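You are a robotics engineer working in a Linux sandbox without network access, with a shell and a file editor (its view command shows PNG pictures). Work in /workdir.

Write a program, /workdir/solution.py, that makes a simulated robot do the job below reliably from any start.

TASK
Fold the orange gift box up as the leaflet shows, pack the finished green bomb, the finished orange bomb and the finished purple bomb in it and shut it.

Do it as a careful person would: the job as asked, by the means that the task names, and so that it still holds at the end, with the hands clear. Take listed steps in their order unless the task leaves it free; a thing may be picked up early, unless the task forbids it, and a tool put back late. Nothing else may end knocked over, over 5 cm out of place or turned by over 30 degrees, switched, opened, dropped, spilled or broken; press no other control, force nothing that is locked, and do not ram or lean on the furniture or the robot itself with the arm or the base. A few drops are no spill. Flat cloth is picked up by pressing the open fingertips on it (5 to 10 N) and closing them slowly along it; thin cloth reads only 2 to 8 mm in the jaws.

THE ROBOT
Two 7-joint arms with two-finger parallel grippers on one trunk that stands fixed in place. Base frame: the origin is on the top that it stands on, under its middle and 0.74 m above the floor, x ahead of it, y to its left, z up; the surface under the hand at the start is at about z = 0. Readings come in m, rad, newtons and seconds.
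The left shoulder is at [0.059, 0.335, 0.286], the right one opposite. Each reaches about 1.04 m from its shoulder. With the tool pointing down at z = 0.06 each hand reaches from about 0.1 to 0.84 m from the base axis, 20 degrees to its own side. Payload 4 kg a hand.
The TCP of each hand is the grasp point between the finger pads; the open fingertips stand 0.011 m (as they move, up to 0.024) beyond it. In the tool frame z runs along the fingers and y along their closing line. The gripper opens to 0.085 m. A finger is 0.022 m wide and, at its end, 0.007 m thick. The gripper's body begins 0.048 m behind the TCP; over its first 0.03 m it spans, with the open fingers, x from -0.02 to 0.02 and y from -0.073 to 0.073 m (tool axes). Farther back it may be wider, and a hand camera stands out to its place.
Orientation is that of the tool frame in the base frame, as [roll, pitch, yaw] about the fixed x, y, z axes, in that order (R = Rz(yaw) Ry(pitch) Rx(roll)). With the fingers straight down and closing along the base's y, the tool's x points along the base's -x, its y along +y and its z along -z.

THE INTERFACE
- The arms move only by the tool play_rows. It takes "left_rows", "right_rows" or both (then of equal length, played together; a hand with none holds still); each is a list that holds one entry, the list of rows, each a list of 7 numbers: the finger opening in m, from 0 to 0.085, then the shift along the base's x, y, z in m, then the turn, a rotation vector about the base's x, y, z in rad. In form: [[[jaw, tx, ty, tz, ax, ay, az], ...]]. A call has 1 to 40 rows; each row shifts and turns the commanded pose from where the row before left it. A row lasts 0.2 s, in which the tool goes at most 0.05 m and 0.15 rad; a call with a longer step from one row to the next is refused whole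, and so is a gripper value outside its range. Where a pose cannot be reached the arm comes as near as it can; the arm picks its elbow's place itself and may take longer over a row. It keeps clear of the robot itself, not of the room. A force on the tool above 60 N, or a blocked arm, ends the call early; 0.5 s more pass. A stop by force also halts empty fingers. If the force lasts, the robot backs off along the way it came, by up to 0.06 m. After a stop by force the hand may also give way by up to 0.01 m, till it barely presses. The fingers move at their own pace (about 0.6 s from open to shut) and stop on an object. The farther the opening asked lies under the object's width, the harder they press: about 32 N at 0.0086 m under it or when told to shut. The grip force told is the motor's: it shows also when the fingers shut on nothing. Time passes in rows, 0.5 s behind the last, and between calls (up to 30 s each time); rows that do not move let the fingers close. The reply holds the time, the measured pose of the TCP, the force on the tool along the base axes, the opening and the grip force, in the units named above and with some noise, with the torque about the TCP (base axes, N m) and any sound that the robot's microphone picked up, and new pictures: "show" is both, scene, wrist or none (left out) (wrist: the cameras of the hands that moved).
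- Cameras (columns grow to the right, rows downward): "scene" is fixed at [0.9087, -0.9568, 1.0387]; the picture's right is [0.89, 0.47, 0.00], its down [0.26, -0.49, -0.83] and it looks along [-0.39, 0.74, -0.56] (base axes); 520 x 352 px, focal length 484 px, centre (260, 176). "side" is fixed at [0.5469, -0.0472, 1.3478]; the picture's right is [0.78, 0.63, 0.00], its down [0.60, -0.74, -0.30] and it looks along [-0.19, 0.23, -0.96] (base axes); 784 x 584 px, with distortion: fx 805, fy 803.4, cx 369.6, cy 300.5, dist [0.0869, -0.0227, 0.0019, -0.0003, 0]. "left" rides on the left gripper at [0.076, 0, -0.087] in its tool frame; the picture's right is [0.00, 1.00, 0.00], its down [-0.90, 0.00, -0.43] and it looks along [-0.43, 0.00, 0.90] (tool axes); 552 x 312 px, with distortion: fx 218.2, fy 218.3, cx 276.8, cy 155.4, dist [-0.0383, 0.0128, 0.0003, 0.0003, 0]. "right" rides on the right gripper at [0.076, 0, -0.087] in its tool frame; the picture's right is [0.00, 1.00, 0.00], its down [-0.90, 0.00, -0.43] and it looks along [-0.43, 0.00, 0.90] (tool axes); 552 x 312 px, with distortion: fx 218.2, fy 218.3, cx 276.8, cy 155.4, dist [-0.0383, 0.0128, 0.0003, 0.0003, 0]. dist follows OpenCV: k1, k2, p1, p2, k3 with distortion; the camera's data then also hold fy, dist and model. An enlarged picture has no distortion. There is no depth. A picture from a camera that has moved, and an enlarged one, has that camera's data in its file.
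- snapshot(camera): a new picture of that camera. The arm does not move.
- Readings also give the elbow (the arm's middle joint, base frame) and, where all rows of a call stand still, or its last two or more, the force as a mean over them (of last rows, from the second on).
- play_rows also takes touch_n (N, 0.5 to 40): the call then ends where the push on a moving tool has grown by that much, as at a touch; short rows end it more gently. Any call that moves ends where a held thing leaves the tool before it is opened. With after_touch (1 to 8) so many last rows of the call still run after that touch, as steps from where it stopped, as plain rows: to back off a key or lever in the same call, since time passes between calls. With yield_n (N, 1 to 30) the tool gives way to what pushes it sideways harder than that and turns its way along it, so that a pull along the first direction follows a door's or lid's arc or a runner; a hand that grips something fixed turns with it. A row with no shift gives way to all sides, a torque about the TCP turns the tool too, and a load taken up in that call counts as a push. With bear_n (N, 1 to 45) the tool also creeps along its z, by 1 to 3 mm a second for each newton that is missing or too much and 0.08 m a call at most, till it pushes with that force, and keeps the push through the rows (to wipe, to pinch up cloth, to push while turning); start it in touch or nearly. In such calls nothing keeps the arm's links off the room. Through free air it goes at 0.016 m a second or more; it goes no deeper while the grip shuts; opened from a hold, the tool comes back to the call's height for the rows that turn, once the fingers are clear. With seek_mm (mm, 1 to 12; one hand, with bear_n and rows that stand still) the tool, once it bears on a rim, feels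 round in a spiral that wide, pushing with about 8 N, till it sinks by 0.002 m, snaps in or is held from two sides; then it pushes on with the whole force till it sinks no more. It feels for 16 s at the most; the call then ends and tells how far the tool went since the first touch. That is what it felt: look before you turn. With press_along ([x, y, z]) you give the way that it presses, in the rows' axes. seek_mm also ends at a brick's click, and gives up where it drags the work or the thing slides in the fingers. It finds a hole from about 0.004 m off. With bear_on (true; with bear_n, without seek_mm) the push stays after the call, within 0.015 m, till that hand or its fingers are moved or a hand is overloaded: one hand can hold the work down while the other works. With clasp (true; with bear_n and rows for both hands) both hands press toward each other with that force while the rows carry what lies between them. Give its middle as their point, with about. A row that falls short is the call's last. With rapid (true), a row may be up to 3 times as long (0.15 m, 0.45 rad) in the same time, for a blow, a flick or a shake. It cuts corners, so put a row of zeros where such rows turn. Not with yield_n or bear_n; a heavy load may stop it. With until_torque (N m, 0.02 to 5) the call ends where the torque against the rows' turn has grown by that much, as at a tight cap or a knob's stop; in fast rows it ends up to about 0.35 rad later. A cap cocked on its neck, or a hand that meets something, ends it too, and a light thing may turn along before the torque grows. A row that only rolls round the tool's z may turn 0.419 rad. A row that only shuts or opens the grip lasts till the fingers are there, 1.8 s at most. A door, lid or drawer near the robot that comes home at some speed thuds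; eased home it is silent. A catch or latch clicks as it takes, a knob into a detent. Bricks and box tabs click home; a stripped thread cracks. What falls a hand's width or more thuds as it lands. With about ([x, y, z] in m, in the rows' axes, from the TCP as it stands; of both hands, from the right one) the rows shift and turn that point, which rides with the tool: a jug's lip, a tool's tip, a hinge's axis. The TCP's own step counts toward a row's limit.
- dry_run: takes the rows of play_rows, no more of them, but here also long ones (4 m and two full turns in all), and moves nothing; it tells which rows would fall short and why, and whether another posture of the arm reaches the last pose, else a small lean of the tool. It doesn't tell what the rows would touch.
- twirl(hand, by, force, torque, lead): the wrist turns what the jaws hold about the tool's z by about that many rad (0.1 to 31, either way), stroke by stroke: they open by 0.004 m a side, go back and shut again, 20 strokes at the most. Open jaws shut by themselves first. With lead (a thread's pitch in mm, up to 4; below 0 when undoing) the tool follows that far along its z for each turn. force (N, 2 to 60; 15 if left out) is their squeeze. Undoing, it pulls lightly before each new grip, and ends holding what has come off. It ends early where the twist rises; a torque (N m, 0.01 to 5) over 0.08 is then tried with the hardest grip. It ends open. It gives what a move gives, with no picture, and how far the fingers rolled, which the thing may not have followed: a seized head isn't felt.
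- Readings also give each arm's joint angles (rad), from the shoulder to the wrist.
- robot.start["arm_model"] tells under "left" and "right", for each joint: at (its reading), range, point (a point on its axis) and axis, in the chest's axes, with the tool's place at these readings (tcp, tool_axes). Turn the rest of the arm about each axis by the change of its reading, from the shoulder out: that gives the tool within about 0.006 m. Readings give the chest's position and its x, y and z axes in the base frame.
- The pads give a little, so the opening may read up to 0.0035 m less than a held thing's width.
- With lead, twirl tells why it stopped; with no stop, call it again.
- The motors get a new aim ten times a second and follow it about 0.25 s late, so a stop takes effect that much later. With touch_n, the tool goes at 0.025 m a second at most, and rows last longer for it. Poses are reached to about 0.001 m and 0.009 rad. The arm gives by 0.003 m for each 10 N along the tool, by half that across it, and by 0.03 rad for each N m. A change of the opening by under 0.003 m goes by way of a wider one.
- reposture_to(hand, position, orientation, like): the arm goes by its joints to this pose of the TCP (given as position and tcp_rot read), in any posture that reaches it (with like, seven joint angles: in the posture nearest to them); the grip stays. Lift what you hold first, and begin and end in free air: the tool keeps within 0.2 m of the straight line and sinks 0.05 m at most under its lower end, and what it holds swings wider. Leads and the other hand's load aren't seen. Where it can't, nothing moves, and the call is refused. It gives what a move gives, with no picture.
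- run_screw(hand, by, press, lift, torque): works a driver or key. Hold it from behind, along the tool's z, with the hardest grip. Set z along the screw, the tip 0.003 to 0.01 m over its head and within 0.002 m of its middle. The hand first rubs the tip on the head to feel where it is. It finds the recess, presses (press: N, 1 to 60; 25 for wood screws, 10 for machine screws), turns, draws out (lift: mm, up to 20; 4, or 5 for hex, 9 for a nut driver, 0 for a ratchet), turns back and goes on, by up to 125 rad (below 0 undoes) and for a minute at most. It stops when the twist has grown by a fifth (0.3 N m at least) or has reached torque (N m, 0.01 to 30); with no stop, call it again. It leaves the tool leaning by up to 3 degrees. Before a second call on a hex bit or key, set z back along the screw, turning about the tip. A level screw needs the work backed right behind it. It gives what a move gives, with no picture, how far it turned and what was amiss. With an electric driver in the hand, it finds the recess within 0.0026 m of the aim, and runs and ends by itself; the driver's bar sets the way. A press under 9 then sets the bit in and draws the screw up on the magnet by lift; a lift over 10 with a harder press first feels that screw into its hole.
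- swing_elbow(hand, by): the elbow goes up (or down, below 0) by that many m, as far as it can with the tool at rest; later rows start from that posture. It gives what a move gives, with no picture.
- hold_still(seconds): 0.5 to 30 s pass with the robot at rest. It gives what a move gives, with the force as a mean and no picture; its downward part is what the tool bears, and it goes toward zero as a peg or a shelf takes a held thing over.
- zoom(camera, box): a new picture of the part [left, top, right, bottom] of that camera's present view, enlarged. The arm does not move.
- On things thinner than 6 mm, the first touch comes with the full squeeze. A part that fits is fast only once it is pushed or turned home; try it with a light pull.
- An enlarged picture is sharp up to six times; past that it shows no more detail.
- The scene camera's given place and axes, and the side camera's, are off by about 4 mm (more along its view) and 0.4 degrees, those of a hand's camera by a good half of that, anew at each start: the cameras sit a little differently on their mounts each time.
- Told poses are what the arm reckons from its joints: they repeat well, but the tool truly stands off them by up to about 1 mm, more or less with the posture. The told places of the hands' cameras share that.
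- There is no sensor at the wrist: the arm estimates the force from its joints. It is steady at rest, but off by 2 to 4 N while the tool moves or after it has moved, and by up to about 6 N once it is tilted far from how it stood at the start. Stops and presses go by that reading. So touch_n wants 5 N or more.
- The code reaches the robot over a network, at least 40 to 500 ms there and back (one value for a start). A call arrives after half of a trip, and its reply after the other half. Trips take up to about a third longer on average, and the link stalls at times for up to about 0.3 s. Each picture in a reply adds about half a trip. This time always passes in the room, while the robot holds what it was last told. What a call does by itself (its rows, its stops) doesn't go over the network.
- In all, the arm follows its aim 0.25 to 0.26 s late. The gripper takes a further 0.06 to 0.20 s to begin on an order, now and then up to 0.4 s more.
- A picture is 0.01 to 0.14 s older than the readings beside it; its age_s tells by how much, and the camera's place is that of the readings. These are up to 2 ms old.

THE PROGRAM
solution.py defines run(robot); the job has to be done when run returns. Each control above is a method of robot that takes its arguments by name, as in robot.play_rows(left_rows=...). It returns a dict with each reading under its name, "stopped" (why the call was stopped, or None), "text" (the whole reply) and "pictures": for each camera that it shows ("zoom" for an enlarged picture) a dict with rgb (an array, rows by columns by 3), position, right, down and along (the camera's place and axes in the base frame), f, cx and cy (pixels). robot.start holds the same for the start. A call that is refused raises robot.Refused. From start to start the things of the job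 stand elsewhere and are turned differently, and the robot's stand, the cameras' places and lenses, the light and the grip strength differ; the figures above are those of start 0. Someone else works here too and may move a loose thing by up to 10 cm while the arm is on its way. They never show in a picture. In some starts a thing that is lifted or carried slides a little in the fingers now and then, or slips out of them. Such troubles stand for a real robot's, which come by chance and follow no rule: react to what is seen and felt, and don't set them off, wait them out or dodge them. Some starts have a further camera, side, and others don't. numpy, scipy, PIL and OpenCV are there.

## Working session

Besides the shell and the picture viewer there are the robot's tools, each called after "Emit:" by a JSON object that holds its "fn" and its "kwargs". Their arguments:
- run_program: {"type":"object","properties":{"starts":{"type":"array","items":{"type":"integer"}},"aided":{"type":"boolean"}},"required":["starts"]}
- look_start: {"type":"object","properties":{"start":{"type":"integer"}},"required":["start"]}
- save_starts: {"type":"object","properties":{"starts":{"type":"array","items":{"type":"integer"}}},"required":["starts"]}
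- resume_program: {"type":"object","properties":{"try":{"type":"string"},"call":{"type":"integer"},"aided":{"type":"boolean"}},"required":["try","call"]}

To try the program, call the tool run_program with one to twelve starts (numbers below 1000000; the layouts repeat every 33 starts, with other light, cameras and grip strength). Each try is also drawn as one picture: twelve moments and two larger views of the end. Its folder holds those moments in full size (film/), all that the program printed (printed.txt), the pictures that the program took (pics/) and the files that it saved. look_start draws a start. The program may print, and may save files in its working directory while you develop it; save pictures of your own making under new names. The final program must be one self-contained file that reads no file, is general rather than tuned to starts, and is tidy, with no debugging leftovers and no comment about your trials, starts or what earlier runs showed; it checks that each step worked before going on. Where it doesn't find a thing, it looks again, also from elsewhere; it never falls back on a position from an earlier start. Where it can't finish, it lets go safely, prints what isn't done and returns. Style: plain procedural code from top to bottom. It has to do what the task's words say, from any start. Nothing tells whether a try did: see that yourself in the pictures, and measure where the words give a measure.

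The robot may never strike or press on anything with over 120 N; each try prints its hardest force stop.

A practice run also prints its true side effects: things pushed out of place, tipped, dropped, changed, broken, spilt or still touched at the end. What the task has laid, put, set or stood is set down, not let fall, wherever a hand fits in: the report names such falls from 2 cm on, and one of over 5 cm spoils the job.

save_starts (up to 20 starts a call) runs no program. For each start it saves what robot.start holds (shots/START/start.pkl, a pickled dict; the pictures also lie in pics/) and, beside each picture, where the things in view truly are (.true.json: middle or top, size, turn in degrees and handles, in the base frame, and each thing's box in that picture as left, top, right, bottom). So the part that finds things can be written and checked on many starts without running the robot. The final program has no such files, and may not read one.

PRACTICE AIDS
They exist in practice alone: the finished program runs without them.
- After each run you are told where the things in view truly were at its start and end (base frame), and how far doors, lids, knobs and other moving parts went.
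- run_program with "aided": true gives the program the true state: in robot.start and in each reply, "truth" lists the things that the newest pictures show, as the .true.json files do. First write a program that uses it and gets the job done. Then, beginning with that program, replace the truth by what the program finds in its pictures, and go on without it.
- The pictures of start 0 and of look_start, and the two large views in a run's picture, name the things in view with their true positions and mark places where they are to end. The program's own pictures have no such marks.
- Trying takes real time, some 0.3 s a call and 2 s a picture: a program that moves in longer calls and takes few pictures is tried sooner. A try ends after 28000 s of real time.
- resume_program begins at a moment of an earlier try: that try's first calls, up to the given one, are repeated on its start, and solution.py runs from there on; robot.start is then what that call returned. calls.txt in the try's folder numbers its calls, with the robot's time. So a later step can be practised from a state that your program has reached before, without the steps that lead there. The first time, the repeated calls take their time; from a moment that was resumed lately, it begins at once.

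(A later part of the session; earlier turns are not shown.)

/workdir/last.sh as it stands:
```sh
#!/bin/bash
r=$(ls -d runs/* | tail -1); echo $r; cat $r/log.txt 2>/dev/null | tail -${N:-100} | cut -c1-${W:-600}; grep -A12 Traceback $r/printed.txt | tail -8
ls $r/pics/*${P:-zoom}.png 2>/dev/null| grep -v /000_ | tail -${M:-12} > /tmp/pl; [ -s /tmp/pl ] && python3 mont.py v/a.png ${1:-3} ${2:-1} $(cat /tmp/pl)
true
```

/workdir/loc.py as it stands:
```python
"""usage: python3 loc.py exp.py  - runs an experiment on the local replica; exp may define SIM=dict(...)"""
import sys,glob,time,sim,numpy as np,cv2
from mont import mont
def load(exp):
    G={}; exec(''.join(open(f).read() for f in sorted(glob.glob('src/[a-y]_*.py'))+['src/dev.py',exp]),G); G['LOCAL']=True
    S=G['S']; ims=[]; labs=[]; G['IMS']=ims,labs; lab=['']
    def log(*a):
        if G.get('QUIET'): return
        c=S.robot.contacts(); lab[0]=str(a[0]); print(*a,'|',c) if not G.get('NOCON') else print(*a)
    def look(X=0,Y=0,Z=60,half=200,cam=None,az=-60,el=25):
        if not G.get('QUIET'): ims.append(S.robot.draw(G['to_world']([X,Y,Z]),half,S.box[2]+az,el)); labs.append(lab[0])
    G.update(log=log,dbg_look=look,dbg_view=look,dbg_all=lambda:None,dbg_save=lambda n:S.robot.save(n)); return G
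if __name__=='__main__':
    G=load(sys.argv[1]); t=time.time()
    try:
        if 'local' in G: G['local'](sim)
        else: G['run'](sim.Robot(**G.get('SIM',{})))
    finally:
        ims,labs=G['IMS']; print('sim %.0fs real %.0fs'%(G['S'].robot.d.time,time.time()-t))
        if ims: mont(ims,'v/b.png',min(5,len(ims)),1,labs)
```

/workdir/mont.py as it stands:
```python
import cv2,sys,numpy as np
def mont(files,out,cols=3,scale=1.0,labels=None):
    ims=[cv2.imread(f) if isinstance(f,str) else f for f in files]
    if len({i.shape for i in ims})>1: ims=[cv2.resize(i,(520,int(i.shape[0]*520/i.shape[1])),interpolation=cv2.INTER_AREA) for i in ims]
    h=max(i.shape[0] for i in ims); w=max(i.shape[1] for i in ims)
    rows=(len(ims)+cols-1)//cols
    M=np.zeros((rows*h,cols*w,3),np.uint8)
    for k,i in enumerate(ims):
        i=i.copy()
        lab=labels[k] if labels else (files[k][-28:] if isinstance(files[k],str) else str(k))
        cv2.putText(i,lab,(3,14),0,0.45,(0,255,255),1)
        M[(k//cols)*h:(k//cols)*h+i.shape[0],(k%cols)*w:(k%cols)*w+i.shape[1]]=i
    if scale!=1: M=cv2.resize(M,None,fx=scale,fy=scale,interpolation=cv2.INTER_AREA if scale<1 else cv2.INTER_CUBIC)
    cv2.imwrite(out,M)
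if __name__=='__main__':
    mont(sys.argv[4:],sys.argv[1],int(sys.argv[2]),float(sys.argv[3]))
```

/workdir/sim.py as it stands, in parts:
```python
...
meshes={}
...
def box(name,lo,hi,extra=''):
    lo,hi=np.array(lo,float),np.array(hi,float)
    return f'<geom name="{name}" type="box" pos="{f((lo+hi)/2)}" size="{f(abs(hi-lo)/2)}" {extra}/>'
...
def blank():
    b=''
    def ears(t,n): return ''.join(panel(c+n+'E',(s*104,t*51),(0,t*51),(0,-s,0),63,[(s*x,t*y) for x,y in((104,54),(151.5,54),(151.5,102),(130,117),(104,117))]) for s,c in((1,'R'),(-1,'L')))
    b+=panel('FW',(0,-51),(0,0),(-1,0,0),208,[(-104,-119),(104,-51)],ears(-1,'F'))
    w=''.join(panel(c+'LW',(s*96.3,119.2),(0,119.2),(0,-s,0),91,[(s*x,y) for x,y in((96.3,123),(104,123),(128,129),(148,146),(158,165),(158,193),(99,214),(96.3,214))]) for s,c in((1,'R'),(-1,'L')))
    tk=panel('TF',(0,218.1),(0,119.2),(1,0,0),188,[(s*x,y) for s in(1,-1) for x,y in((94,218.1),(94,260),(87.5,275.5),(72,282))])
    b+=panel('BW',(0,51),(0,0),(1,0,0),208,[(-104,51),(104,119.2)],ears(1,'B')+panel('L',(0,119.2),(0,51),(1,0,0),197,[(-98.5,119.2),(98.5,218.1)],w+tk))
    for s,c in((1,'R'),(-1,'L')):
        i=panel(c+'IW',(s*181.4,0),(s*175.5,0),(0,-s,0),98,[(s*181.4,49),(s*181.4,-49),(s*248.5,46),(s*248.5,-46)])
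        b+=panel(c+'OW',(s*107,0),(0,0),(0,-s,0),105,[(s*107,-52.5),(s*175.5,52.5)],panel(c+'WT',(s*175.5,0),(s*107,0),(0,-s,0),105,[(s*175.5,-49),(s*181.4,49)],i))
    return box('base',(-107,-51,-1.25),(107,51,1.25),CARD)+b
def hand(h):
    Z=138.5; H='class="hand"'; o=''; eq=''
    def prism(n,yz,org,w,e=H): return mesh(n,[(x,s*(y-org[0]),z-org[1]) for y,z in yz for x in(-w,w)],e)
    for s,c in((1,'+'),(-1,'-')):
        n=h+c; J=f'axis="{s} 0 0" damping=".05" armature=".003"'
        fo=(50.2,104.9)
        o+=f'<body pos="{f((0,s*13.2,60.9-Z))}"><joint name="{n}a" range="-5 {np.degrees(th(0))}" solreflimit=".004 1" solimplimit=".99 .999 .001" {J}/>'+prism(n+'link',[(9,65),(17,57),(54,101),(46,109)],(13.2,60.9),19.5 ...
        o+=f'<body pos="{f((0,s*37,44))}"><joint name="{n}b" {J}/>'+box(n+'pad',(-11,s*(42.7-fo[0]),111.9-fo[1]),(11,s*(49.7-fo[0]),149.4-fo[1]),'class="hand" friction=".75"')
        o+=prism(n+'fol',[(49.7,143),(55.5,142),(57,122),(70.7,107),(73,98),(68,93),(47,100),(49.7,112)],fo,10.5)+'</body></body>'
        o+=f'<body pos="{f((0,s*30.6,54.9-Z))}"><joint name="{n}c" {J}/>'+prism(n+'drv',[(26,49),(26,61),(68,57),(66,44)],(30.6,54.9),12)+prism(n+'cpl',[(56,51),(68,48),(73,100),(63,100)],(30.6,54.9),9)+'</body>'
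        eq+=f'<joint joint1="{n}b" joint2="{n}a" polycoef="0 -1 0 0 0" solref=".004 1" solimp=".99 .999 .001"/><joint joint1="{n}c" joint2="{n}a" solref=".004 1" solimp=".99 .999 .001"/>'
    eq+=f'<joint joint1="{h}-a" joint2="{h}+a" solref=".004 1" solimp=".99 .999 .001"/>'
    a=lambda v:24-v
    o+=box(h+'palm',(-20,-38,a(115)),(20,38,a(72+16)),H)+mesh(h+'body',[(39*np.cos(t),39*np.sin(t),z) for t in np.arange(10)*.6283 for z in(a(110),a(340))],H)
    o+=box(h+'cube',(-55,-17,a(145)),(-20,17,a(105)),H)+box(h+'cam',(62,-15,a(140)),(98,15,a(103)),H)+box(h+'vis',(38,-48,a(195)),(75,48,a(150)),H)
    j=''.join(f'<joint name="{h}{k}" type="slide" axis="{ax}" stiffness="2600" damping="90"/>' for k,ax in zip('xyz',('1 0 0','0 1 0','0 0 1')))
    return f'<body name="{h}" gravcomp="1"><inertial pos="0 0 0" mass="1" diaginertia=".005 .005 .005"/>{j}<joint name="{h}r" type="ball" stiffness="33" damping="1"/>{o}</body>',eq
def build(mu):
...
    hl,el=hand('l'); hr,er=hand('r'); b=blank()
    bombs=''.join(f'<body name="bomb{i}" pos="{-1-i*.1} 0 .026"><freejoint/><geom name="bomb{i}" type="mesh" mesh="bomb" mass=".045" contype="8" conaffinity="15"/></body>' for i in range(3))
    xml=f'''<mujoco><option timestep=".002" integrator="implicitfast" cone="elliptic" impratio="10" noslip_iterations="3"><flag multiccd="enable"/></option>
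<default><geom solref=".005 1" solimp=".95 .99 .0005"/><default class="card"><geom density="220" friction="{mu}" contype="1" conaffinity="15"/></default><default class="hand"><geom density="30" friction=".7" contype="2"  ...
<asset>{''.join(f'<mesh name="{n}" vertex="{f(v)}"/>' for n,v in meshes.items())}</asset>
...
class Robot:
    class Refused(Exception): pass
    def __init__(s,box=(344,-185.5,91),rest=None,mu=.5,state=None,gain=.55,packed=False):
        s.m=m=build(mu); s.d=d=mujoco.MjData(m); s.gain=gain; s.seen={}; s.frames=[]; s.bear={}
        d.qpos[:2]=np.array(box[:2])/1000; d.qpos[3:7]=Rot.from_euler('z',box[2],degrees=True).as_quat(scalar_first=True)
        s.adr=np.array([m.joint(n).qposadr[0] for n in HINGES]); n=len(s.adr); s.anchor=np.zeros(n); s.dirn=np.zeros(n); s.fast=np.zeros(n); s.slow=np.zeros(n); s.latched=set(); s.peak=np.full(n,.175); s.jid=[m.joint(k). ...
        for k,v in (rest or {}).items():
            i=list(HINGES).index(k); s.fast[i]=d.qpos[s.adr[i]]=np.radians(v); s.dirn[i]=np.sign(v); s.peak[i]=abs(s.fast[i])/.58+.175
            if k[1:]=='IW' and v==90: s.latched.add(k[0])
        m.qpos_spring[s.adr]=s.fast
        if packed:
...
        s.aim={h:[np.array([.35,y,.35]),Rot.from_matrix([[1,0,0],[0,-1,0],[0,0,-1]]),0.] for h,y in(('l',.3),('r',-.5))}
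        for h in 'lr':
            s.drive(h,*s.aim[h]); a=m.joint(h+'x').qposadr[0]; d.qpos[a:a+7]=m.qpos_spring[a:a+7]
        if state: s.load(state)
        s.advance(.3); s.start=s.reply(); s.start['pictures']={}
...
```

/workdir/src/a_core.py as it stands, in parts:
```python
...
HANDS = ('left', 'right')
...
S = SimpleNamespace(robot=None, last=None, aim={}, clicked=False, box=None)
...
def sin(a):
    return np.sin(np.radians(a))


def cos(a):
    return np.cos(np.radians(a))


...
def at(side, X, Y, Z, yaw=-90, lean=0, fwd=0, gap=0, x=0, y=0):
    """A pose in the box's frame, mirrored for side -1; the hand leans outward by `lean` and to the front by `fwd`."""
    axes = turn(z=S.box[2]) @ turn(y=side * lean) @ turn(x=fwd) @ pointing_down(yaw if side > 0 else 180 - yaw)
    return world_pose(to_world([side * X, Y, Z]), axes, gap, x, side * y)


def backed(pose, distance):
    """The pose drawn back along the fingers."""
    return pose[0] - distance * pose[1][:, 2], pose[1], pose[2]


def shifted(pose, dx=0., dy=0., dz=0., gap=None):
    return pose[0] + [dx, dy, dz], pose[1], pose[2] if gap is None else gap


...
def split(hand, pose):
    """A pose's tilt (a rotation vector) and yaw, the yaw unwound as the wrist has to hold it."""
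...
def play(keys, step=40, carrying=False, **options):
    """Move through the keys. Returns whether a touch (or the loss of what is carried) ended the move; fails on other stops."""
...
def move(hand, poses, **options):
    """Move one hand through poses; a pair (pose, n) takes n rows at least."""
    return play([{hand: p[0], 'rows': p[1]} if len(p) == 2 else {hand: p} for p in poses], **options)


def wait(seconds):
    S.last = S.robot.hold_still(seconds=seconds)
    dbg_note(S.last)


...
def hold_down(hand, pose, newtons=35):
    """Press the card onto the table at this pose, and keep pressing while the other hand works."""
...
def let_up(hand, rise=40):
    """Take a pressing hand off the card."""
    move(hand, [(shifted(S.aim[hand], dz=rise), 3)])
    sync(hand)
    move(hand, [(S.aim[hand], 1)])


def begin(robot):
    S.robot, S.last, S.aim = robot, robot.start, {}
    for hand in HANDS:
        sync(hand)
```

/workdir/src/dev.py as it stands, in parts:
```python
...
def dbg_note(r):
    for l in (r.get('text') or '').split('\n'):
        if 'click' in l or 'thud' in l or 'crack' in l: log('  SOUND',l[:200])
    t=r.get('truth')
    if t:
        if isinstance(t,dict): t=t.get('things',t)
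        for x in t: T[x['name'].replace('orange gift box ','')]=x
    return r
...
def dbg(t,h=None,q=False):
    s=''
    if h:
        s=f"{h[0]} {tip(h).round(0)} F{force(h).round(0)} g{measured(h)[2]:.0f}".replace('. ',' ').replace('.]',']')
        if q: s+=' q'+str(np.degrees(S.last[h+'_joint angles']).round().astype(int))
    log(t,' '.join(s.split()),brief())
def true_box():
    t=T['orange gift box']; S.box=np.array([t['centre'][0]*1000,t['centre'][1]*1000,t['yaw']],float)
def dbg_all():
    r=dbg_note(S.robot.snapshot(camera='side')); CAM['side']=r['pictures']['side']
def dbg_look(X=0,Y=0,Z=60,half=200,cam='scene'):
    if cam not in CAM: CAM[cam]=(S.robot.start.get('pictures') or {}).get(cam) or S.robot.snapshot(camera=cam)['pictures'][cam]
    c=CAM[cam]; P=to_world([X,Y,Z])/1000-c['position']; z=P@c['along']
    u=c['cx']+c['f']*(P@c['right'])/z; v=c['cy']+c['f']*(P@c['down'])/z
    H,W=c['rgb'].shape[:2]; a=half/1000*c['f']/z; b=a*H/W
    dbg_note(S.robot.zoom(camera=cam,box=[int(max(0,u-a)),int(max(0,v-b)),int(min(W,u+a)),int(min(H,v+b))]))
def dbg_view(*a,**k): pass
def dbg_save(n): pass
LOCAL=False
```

Emit:
{"fn": "resume_program", "kwargs": {"try": "033_start7", "call": 104, "aided": true}}

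```text
start 7: the program ran to its end; ended at 371 s after 40 calls; force stops 0; side effects: none; picture: runs/035_start7/film.png
truly, at the start (base frame, m): orange gift box middle [0.344, -0.185, 0.001], turned 91.0 degrees; finished green bomb middle [0.198, 0.213, 0.038], turned -178.0 degrees; orange gift box inside top [0.34, -0.185, 0.003], turned 91.0 degrees; finished orange bomb middle [0.185, 0.124, 0.038], turned 160.0 degrees; finished purple bomb middle [0.173, 0.035, 0.038], turned 177.0 degrees; orange gift box front wall middle [0.429, -0.184, 0.001], turned to 0.0 degrees (shut 90.0, open 0.0); orange gift box left front ear middle [0.429, -0.311, 0.001], turned to -0.0 degrees (shut 90.0, open 0.0); orange gift box left outer wall middle [0.346, -0.327, 0.001], turned to -0.0 degrees (shut 90.0, open 0.0); orange gift box back wall middle [0.258, -0.187, 0.001], turned to -0.0 degrees (shut 90.0, open 0.0); orange gift box right front ear middle [0.426, -0.057, 0.001], turned to -0.0 degrees (shut 90.0, open 0.0); orange gift box left wall top middle [0.346, -0.364, 0.001], turned to -0.0 degrees (shut 90.0, open 0.0); orange gift box left back ear middle [0.262, -0.313, 0.001], turned to 0.0 degrees (shut 90.0, open 0.0); orange gift box right outer wall middle [0.342, -0.044, 0.001], turned to -0.0 degrees (shut 90.0, open 0.0); orange gift box right inner wall middle [0.341, 0.029, 0.001], turned to -0.0 degrees (shut 90.0, open 0.0); orange gift box left inner wall middle [0.347, -0.4, 0.001], turned to -0.0 degrees (shut 90.0, open 0.0); orange gift box right wall top middle [0.341, -0.007, 0.001], turned to -0.0 degrees (shut 90.0, open 0.0)
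truly, at the end (base frame, m): orange gift box middle [0.35, -0.191, 0.001], turned 91.0 degrees; finished green bomb middle [0.198, 0.213, 0.038], turned -178.0 degrees; orange gift box inside top [0.346, -0.192, 0.003], turned 91.0 degrees; finished orange bomb middle [0.185, 0.124, 0.038], turned 160.0 degrees; finished purple bomb middle [0.173, 0.035, 0.038], turned 177.0 degrees; orange gift box right lid wing middle [0.296, -0.07, 0.119], turned to -0.3 degrees (shut 90.0, open 0.0); orange gift box left lid wing middle [0.303, -0.315, 0.119], turned to 1.3 degrees (shut 90.0, open 0.0); orange gift box right wall top middle [0.347, -0.087, 0.07], turned to 84.4 degrees (shut 90.0, open 0.0); orange gift box left wall top middle [0.352, -0.296, 0.07], turned to 87.1 degrees (shut 90.0, open 0.0); orange gift box right front ear middle [0.375, -0.087, 0.034], turned to 89.9 degrees (shut 90.0, open 0.0); orange gift box right outer wall middle [0.347, -0.084, 0.036], turned to 89.6 degrees (shut 90.0, open 0.0); orange gift box left outer wall middle [0.352, -0.299, 0.036], turned to 89.6 degrees (shut 90.0, open 0.0); orange gift box right inner wall middle [0.347, -0.09, 0.037], turned to 95.0 degrees (shut 90.0, open 0.0); orange gift box left inner wall middle [0.352, -0.293, 0.037], turned to 92.2 degrees (shut 90.0, open 0.0); orange gift box right back ear middle [0.319, -0.088, 0.034], turned to 89.8 degrees (shut 90.0, open 0.0); orange gift box left back ear middle [0.323, -0.296, 0.034], turned to 89.7 degrees (shut 90.0, open 0.0)
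truly, parts that move: orange gift box front wall turns from 90 (shut) to 0 (open) degrees: 0 at the start, 0 to 91.5 on the way, 90.9 at the end; orange gift box left front ear turns from 90 (shut) to 0 (open) degrees: -0 at the start, -0 to 94.2 on the way, 89.8 at the end; orange gift box left outer wall turns from 90 (shut) to 0 (open) degrees: -0 at the start, -0 to 90.3 on the way, 89.6 at the end; orange gift box back wall turns from 90 (shut) to 0 (open) degrees: -0 at the start, -0 to 90.2 on the way, 90 at the end; orange gift box right front ear turns from 90 (shut) to 0 (open) degrees: -0 at the start, -0 to 91.5 on the way, 89.9 at the end; orange gift box left wall top turns from 90 (shut) to 0 (open) degrees: -0 at the start, -0 to 99.2 on the way, 87.1 at the end; orange gift box left back ear turns from 90 (shut) to 0 (open) degrees: 0 at the start, 0 to 92.5 on the way, 89.7 at the end; orange gift box right outer wall turns from 90 (shut) to 0 (open) degrees: -0 at the start, -0 to 90.4 on the way, 89.6 at the end
```

```bash
cd /workdir && M=2 ./last.sh 2 1 | grep -v "^touched\|^creased\|^rest\|^lifted" | sed 's/[LR][BF]E=[89].//g;s/TF=-2//'; tail -1 runs/035*/calls.txt
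```

```text
runs/035_start7
  STOP stopped in row 2 (left hand): the held thing left the tool; the commanded pose is now the measured one 
hold r [-39 2 4] F[-6 4 41] g19 [348 -193 91] BW=90 FW=91   LIW=92 LOW=90 LWT=87  
edge l [124 -9 115] F[3 2 3] g0 [349 -192 91] BW=90 FW=91   LIW=92 LOW=90 LWT=87   RIW=9 ROW=80 RWT=13
roll l [ 94 -10 64] F[1 0 4] g76 [349 -192 91] BW=90 FW=91   LIW=92 LOW=90 LWT=87   RIW=14 ROW=89 RWT=66
roll l [ 86 -10 45] F[ 5 -2 5] g48 [349 -192 91] BW=90 FW=91   LIW=92 LOW=90 LWT=87   RIW=15 ROW=90 RWT=100
  STOP stopped in row 5 (left hand): the held thing left the tool; the commanded pose is now the measured one 
roll l [ 93 -10 32] F[2 1 1] g31 [349 -192 91] BW=90 FW=91   LIW=92 LOW=90 LWT=87   RIW=46 ROW=90 RWT=100
roll l [ 99 -10 33] F[ 1 1 -0] g20 [349 -192 91] BW=90 FW=91   LIW=92 LOW=90 LWT=87   RIW=61 ROW=90 RWT=100
roll l [101 -10 34] F[-4 0 -4] g18 [349 -192 91] BW=90 FW=91   LIW=92 LOW=90 LWT=87   RIW=69 ROW=89 RWT=95
pinch l [105 -10 36] F[1 2 1] g8 [350 -191 91] BW=90 FW=91   LIW=92 LOW=90 LWT=87   RIW=106 ROW=90 RWT=74
  SOUND heard: click
down l [105 -11 32] F[ 5 3 11] g8 [350 -191 91] BW=90 FW=91   LIW=92 LOW=90 LWT=87   RIW=97 ROW=90 RWT=83
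down l [105 -12 23] F[ 4 2 12] g8 [350 -191 91] BW=90 FW=91   LIW=92 LOW=90 LWT=87   RIW=96 ROW=90 RWT=84
off l [104 -10 110] F[-1 2 2] g26 [350 -191 91] BW=90 FW=91   LIW=92 LOW=90 LWT=87   RIW=95 ROW=90 RWT=84
end  [350 -191 91] BW=90 FW=91   LIW=92 LOW=90 LWT=87   RIW=95 ROW=90 RWT=84
  STOP stopped in row 2 (right hand): the held thing left the tool; the commanded pose is now the measured one 
end  [350 -191 91] BW=90 FW=91   LIW=92 LOW=90 LWT=87   RIW=95 ROW=90 RWT=84
144 370.5 s zoom
```

View /workdir/v/a.png

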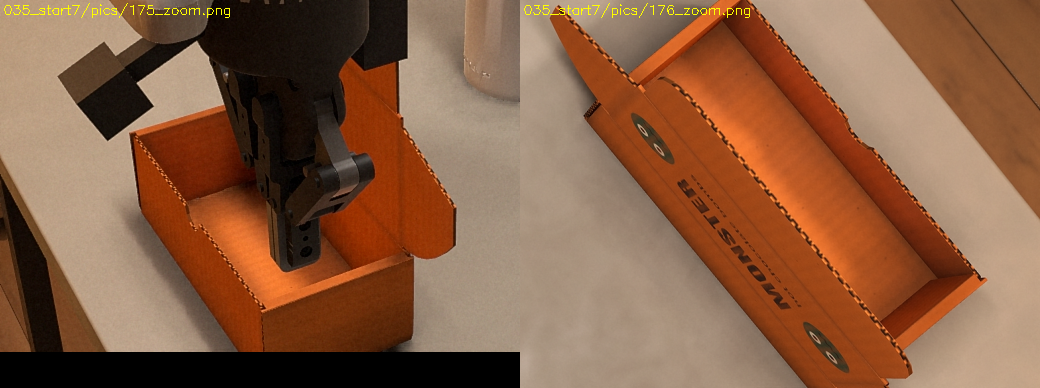

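```bash
cd /workdir
python3 - <<'E'
s=open('sim.py').read()
s=s.replace("[(s*175.5,-52.5),(s*181.4,52.5)]","[(s*175.5,-49),(s*181.4,49)]").replace('friction="1"','friction=".75"').replace('friction=".9"','friction=".7"')
s=s.replace("state=None,gain=.55):","state=None,gain=.55,packed=False):")
s=s.replace("        m.qpos_spring[s.adr]=s.fast\n        s.aim","""        m.qpos_spring[s.adr]=s.fast
        if packed:
            for i,X in enumerate((-59,0,59)):
                a=m.body(f'bomb{i}').jntadr[0]; a=m.jnt_qposadr[a]; d.qpos[a:a+3]=np.array([*box[:2],0])/1000+Rot.from_euler('z',box[2],degrees=True).apply([X/1000,.006,.0286])
        s.aim""")
s=s.replace('''<geom name="bomb{i}" type="cylinder" size=".028 .026" mass=".06" contype="8" conaffinity="15"/>''','''<geom name="bomb{i}" type="mesh" mesh="bomb" mass=".045" contype="8" conaffinity="15"/>''')
s=s.replace("    hl,el=hand('l');","    meshes['bomb']=np.array([(np.sqrt(784-z*z)*np.cos(t),np.sqrt(784-z*z)*np.sin(t),z-2) for z in(-24,-15,-5,5,15,23,27.5) for t in np.arange(14)*.4488])\n    hl,el=hand('l');")
open('sim.py','w').write(s)
E
cat > src/f_shut.py <<'E'


# ---------------------------------------------------------------- shutting

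def hold_side_wall(side, hand):
    """Press on a side wall's outer edge with both fingertips, clear of the lid's way."""
    pose = at(side, 108, -16, 71, yaw=0, lean=27, gap=50, x=-3)
    move(hand, [shifted(backed(pose, 60), dz=20)])
    hold_down(hand, pose, 36)
    dbg('hold', hand)


def fold_wing(side, hand, top=175):
    """Sweep a wing of the lid forward and press it over, so that it stays turned inward."""
    def pose(X, Y):
        return at(side, X, Y, 112, lean=52, fwd=10)

    def push(a):
        along, off = 47, 11 * abs(cos(a)) + 4.5 * abs(sin(a)) + 1.25
        return pose(96.3 + along * cos(a) + off * sin(a), 51 - along * sin(a) + off * cos(a))

    move(hand, [pose(200, 0), pose(195, 95), pose(150, 95)] + [push(a) for a in range(-20, top + 1, 13)])
    wait(5)
    dbg('wing', hand)
    dbg_view(60 * side, 0, 100, 140, az=-70, el=50)
    move(hand, [push(a) for a in range(top - 13, 70, -13)] + [pose(200, -10)])
    dbg('wing in', hand)


def shut_lid(side, hand):
    """Lay the lid down, crease its tuck over the front wall, then lift it, slip the tuck in and press it home."""
    def on_tuck(lid, tuck, s=48):
        """The fingertip on the tuck's outer face, s from its crease."""
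        a = lid + tuck
        fwd = np.interp(a, [60, 150], [0, 22])
        Y = 51 - 98.9 * sin(lid) - s * sin(a) + 1.25 * cos(a)
        Z = 69.45 + 98.9 * cos(lid) + s * cos(a) + 1.25 * sin(a)
        return at(side, 0, Y, Z, fwd=fwd, x=11 * np.clip((90 - a + fwd) / 15, -1, 1))

    move(hand, [at(side, 200, -40, 260), at(side, 0, -20, 260), at(side, 0, 100, 260), on_tuck(-12, 0)])
    move(hand, [on_tuck(a, 3) for a in range(-8, 88, 5)])
    dbg('down', hand)
    dbg_view(0, 0, 70, 150, az=0, el=10)
    move(hand, [on_tuck(88 - t * 0.08, t) for t in range(8, 93, 6)])
    dbg('over', hand)
    dbg_view(0, 0, 70, 150, az=0, el=10)
    wait(10)

    def grazing(lid, Y, s=44):
        return on_tuck(lid, 180 - np.degrees(np.arcsin((51 - Y - 98.9 * sin(lid)) / 64)) - lid, s)

    move(hand, [grazing(a, -56, 48) for a in range(80, 45, -3)])
    dbg('up', hand)
    dbg_view(0, 0, 70, 150, az=0, el=10)
    move(hand, [(grazing(46, -40), 5)])
    dbg('in', hand)
    dbg_view(0, 0, 70, 150, az=0, el=10)
    move(hand, [grazing(a, -40) for a in range(48, 62, 2)])
    dbg('tucked', hand)
    dbg_view(0, 0, 70, 150, az=0, el=10)
    move(hand, [(at(side, 0, -80, 85, fwd=22), 5), at(side, 0, -70, 150), at(side, 0, -15, 150)])
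    dbg('off', hand)
    move(hand, [at(side, 0, 51 - 84 * sin(a) + 1.25 * cos(a), 70.7 + 84 * cos(a), x=11 * np.clip((90 - a) / 15, 0, 1)) for a in range(44, 95, 3)])
    dbg('shut', hand)
    wait(15)
    move(hand, [(at(side, 0, -33, 95), 12), at(side, 0, -33, 150)])
    dbg('released', hand)
    dbg_view(0, 0, 70, 150, az=-40, el=20)
E
cat > t4.py <<'E'
SIM=dict(box=(350,-191,91),packed=True,rest={k:90 for k in 'FW BW RFE RBE LFE LBE ROW RWT RIW LOW LWT LIW'.split()})
def run(robot):
    begin(robot); dbg_note(robot.start); L,R=HANDS; S.box=np.array([350,-191,91.]); dbg_all(); true_box()
    if not LOCAL:
        for k in list(T):
            if k.endswith('wall') and 'outer' in k or 'inner' in k or 'top' in k: T.pop(k)
    play([{L:at(1,220,-80,200),R:at(-1,220,-80,200)}])
    hold_side_wall(-1,R); dbg_all(); true_box(); fold_wing(1,L)
    let_up(R,30); move(R,[at(-1,200,-40,130,lean=30)])
    hold_side_wall(1,L); dbg_all(); true_box(); fold_wing(-1,R); dbg_all(); true_box(); dbg_save('wings')
    shut_lid(-1,R); let_up(L,30); dbg_all(); dbg('end'); dbg_look(0,0,50,150)
E
python3 loc.py t4.py | sed 's/[LR][BF]E=[89].//g;s/[LR][IO]W=[89].//g;s/[LR]WT=[89].//g;s/base:bomb.=1//g' | tr -s ' ' | cut -c1-300
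```

```text
hold r [-110 -15 69] F[-0 2 34] g52 [350 -191 91] BW=90 FW=90 | LWT:r+pad=15 LWT:r-pad=15 LFE:LOW=1 LBE:LOW=1
wing l [ 52 33 113] F[ 4 -2 2] g0 [348 -189 93 t2] BW=86 FW=90 L=-4 RLW=156 | LFE:LOW=3 LBE:LOW=3 LLW:r+cpl=2 LWT:r+pad=20 LWT:r-pad=27 RLW:l+fol=2 BW:RWT=1 BW:LWT=1 RLW:l+pad=7 RBE:LBE:LWT=9
wing in l [200 -10 112] F[ 0 -0 -0] g0 [348 -190 93] BW=86 FW=90 RLW=90 | RBE:LBE:LOW=1 LBE:LWT=15 RLW:l+pad=4 LWT:r+pad=20 LWT:r-pad=9 LFE:LIW=2 LBE:LIW=5
hold l [111 -16 70] F[ 1 -1 34] g52 [348 -189 93] BW=90 FW=90 RLW=90 | LFE:LIW=1 RBE:RWT=7 LBE:LWT=6 LBE:LIW=5 LWT:r+pad=17 LWT:r-pad=8 RBE:RIW=1 RWT:l+pad=19 RFE:ROW=1 RWT:l-pad=11
wing r [-52 34 112] F[-4 -2 -0] g0 [343 -191 91] BW=86 FW=90 L=-5 LLW=154 RLW=90 | RFE:ROW=3 RBE:ROW=4 RWT:l+pad=19 RWT:l-pad=18 LLW:r-fol=1 BW:RWT=2 BW:RIW=1 BW:LWT=2 LLW:r-pad=8 ROW:l+pad=24 RBE:RWT=18 LBE:LWT=8
wing in r [-200 -10 112] F[-0 -0 -0] g0 [343 -191 91] BW=86 FW=90 LLW=89 RLW=90 | RFE:ROW=1 RBE:ROW=3 RBE:RWT=18 LBE:LLW:r-pad=3 ROW:l+pad=8 RWT:l-pad=18 RBE:RIW=1
down r [ -0 -90 77] F[-0 1 2] g0 [344 -191 91] BW=91 FW=90 L=86 LLW=89 RLW=90 TF=4 | RFE:ROW=1 RBE:ROW=3 RBE:RWT=15 RBE:RIW=1 LBE:LWT=7 ROW:l+pad=8 RWT:l-pad=19 RWT:l+pad=1 TF:r+pad=2 TF:r-pad=1 BW:RWT=2 BW:RIW=1 BW:LWT=2 BW:LIW=1
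over r [ -3 -69 36] F[ -7 -12 5] g0 [336 -191 88] BW=91 FW=91 L=85 LLW=89 RLW=90 TF=71 | RFE:ROW=1 BW:RWT=15 BW:RIW=5 BW:LWT=15 BW:LIW=5 RBE:ROW=1 TF:r+pad=4 ROW:l+pad=8 RWT:l+pad=1 RWT:l-pad=25 TF:r-pad=15 FW:TF=48 FW:RWT=19 FW:LWT=19 FW:RIW=6 FW:LIW=6
up r [ -1 -61 94] F[-1 -5 2] g0 [335 -190 88] BW=86 FW=91 L=60 LLW=89 RLW=90 TF=75 | FW:TF=22 FW:FW:RIW=3 FW:FW:LIW=3 RFE:ROW=4 LFE:LIW=4 BW:RWT=5 BW:RIW=2 BW:LWT=5 BW:LIW=2 RBE:ROW=4 LBE:LIW=4 TF:r-pad=10 RWT:l-pad=24 RBE:RWT=5 LBE:LWT=4
in r [ -0 -48 93] F[-0 -6 2] g0 [335 -190 88] BW=86 FW=91 L=56 LLW=89 RLW=90 TF=94 | FW:RWT=1 FW:LWT=1 RFE:ROW=4 RBE:ROW=2 RBE:RWT=16 RBE:RIW=1 LBE:LWT=11 TF:r-pad=6 RWT:l-pad=25
tucked r [ -1 -52 72] F[-2 -7 3] g0 [334 -190 87] BW=86 FW=91 L=68 LLW=89 RLW=90 TF=92 | FW:RWT=1 FW:LWT=1 RFE:ROW=3 RBE:ROW=1 RBE:RWT=21 RBE:RIW=1 LBE:LWT=19 TF:r-pad=8 RWT:l-pad=24 FW:TF=2
off r [ 0 -15 150] F[-0 0 -0] g0 [334 -190 87] BW=86 FW=91 L=50 LLW=89 RLW=90 TF=52 | FW:RWT=1 FW:LWT=1 RFE:ROW=3 RBE:ROW=2 RBE:RWT=22 RBE:RIW=1 LBE:LWT=20 TF:r-pad=6 RWT:l-pad=24
shut r [ -0 -30 74] F[-1 6 16] g0 [335 -190 87] BW=91 FW=91 L=87 LLW=89 RLW=90 TF=42 | FW:RWT=3 FW:LWT=3 RFE:ROW=3 RBE:ROW=4 RBE:RWT=22 RBE:RIW=3 LBE:LWT=20 RWT:l-pad=25 L:r+pad=8 L:r-pad=8 BW:RWT=7 BW:RIW=2 BW:LWT=7 BW:LIW=2 FW:TF=15 FW:RIW=1 FW:LIW=1
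released r [ 0 -33 150] F[ 0 0 -0] g0 [336 -191 87] BW=91 FW=91 L=52 LLW=89 RLW=90 TF=52 | FW:TF=14 FW:RWT=3 FW:RIW=1 FW:LWT=3 FW:LIW=1 RFE:ROW=2 BW:RWT=5 BW:RIW=2 BW:LWT=5 BW:LIW=2 RBE:ROW=2 L:r+pad=8 L:r-pad=8 RWT:l-pad=25
end [337 -193 87] BW=91 FW=90 L=52 LLW=89 RLW=90 TF=52 | RFE:ROW=2 RBE:ROW=3 RWT:l-pad=22
sim 106s real 18s
```

View /workdir/v/b.png

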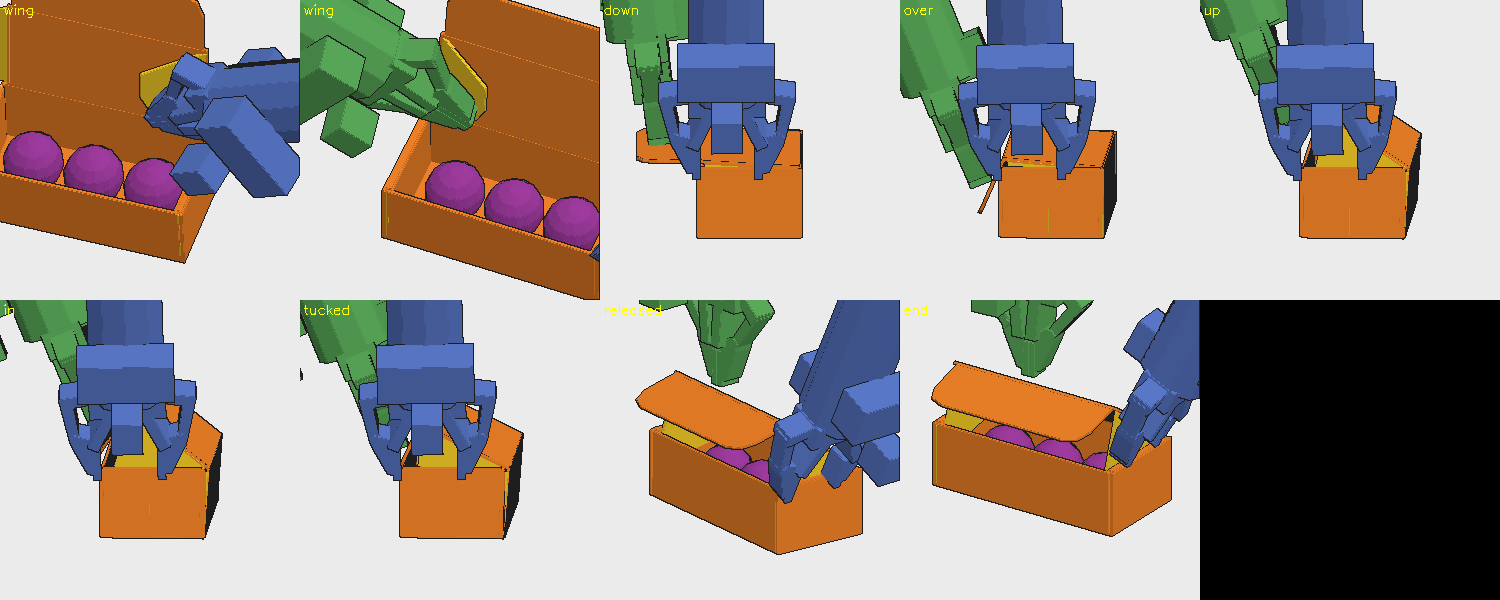

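```bash
cd /workdir; ls; wc -l src/* *.py
```

```text
__pycache__
e7.py
e8.py
e9.py
last.sh
lay.py
loc.py
log.txt
maps.py
mk.sh
mont.py
old
pics
runs
shots
show_true.py
sim.py
solution.py
src
start0
t1.py
t2.py
t3.py
t4.py
true_poses.json
v
vis.py
  201 src/a_core.py
  155 src/d_fold.py
   39 src/dev.py
   68 src/f_shut.py
   49 e7.py
   10 e8.py
   18 e9.py
    9 lay.py
   20 loc.py
   15 maps.py
   16 mont.py
    8 show_true.py
  154 sim.py
  402 solution.py
    7 t1.py
   11 t2.py
    7 t3.py
   11 t4.py
   18 vis.py
 1218 total
```

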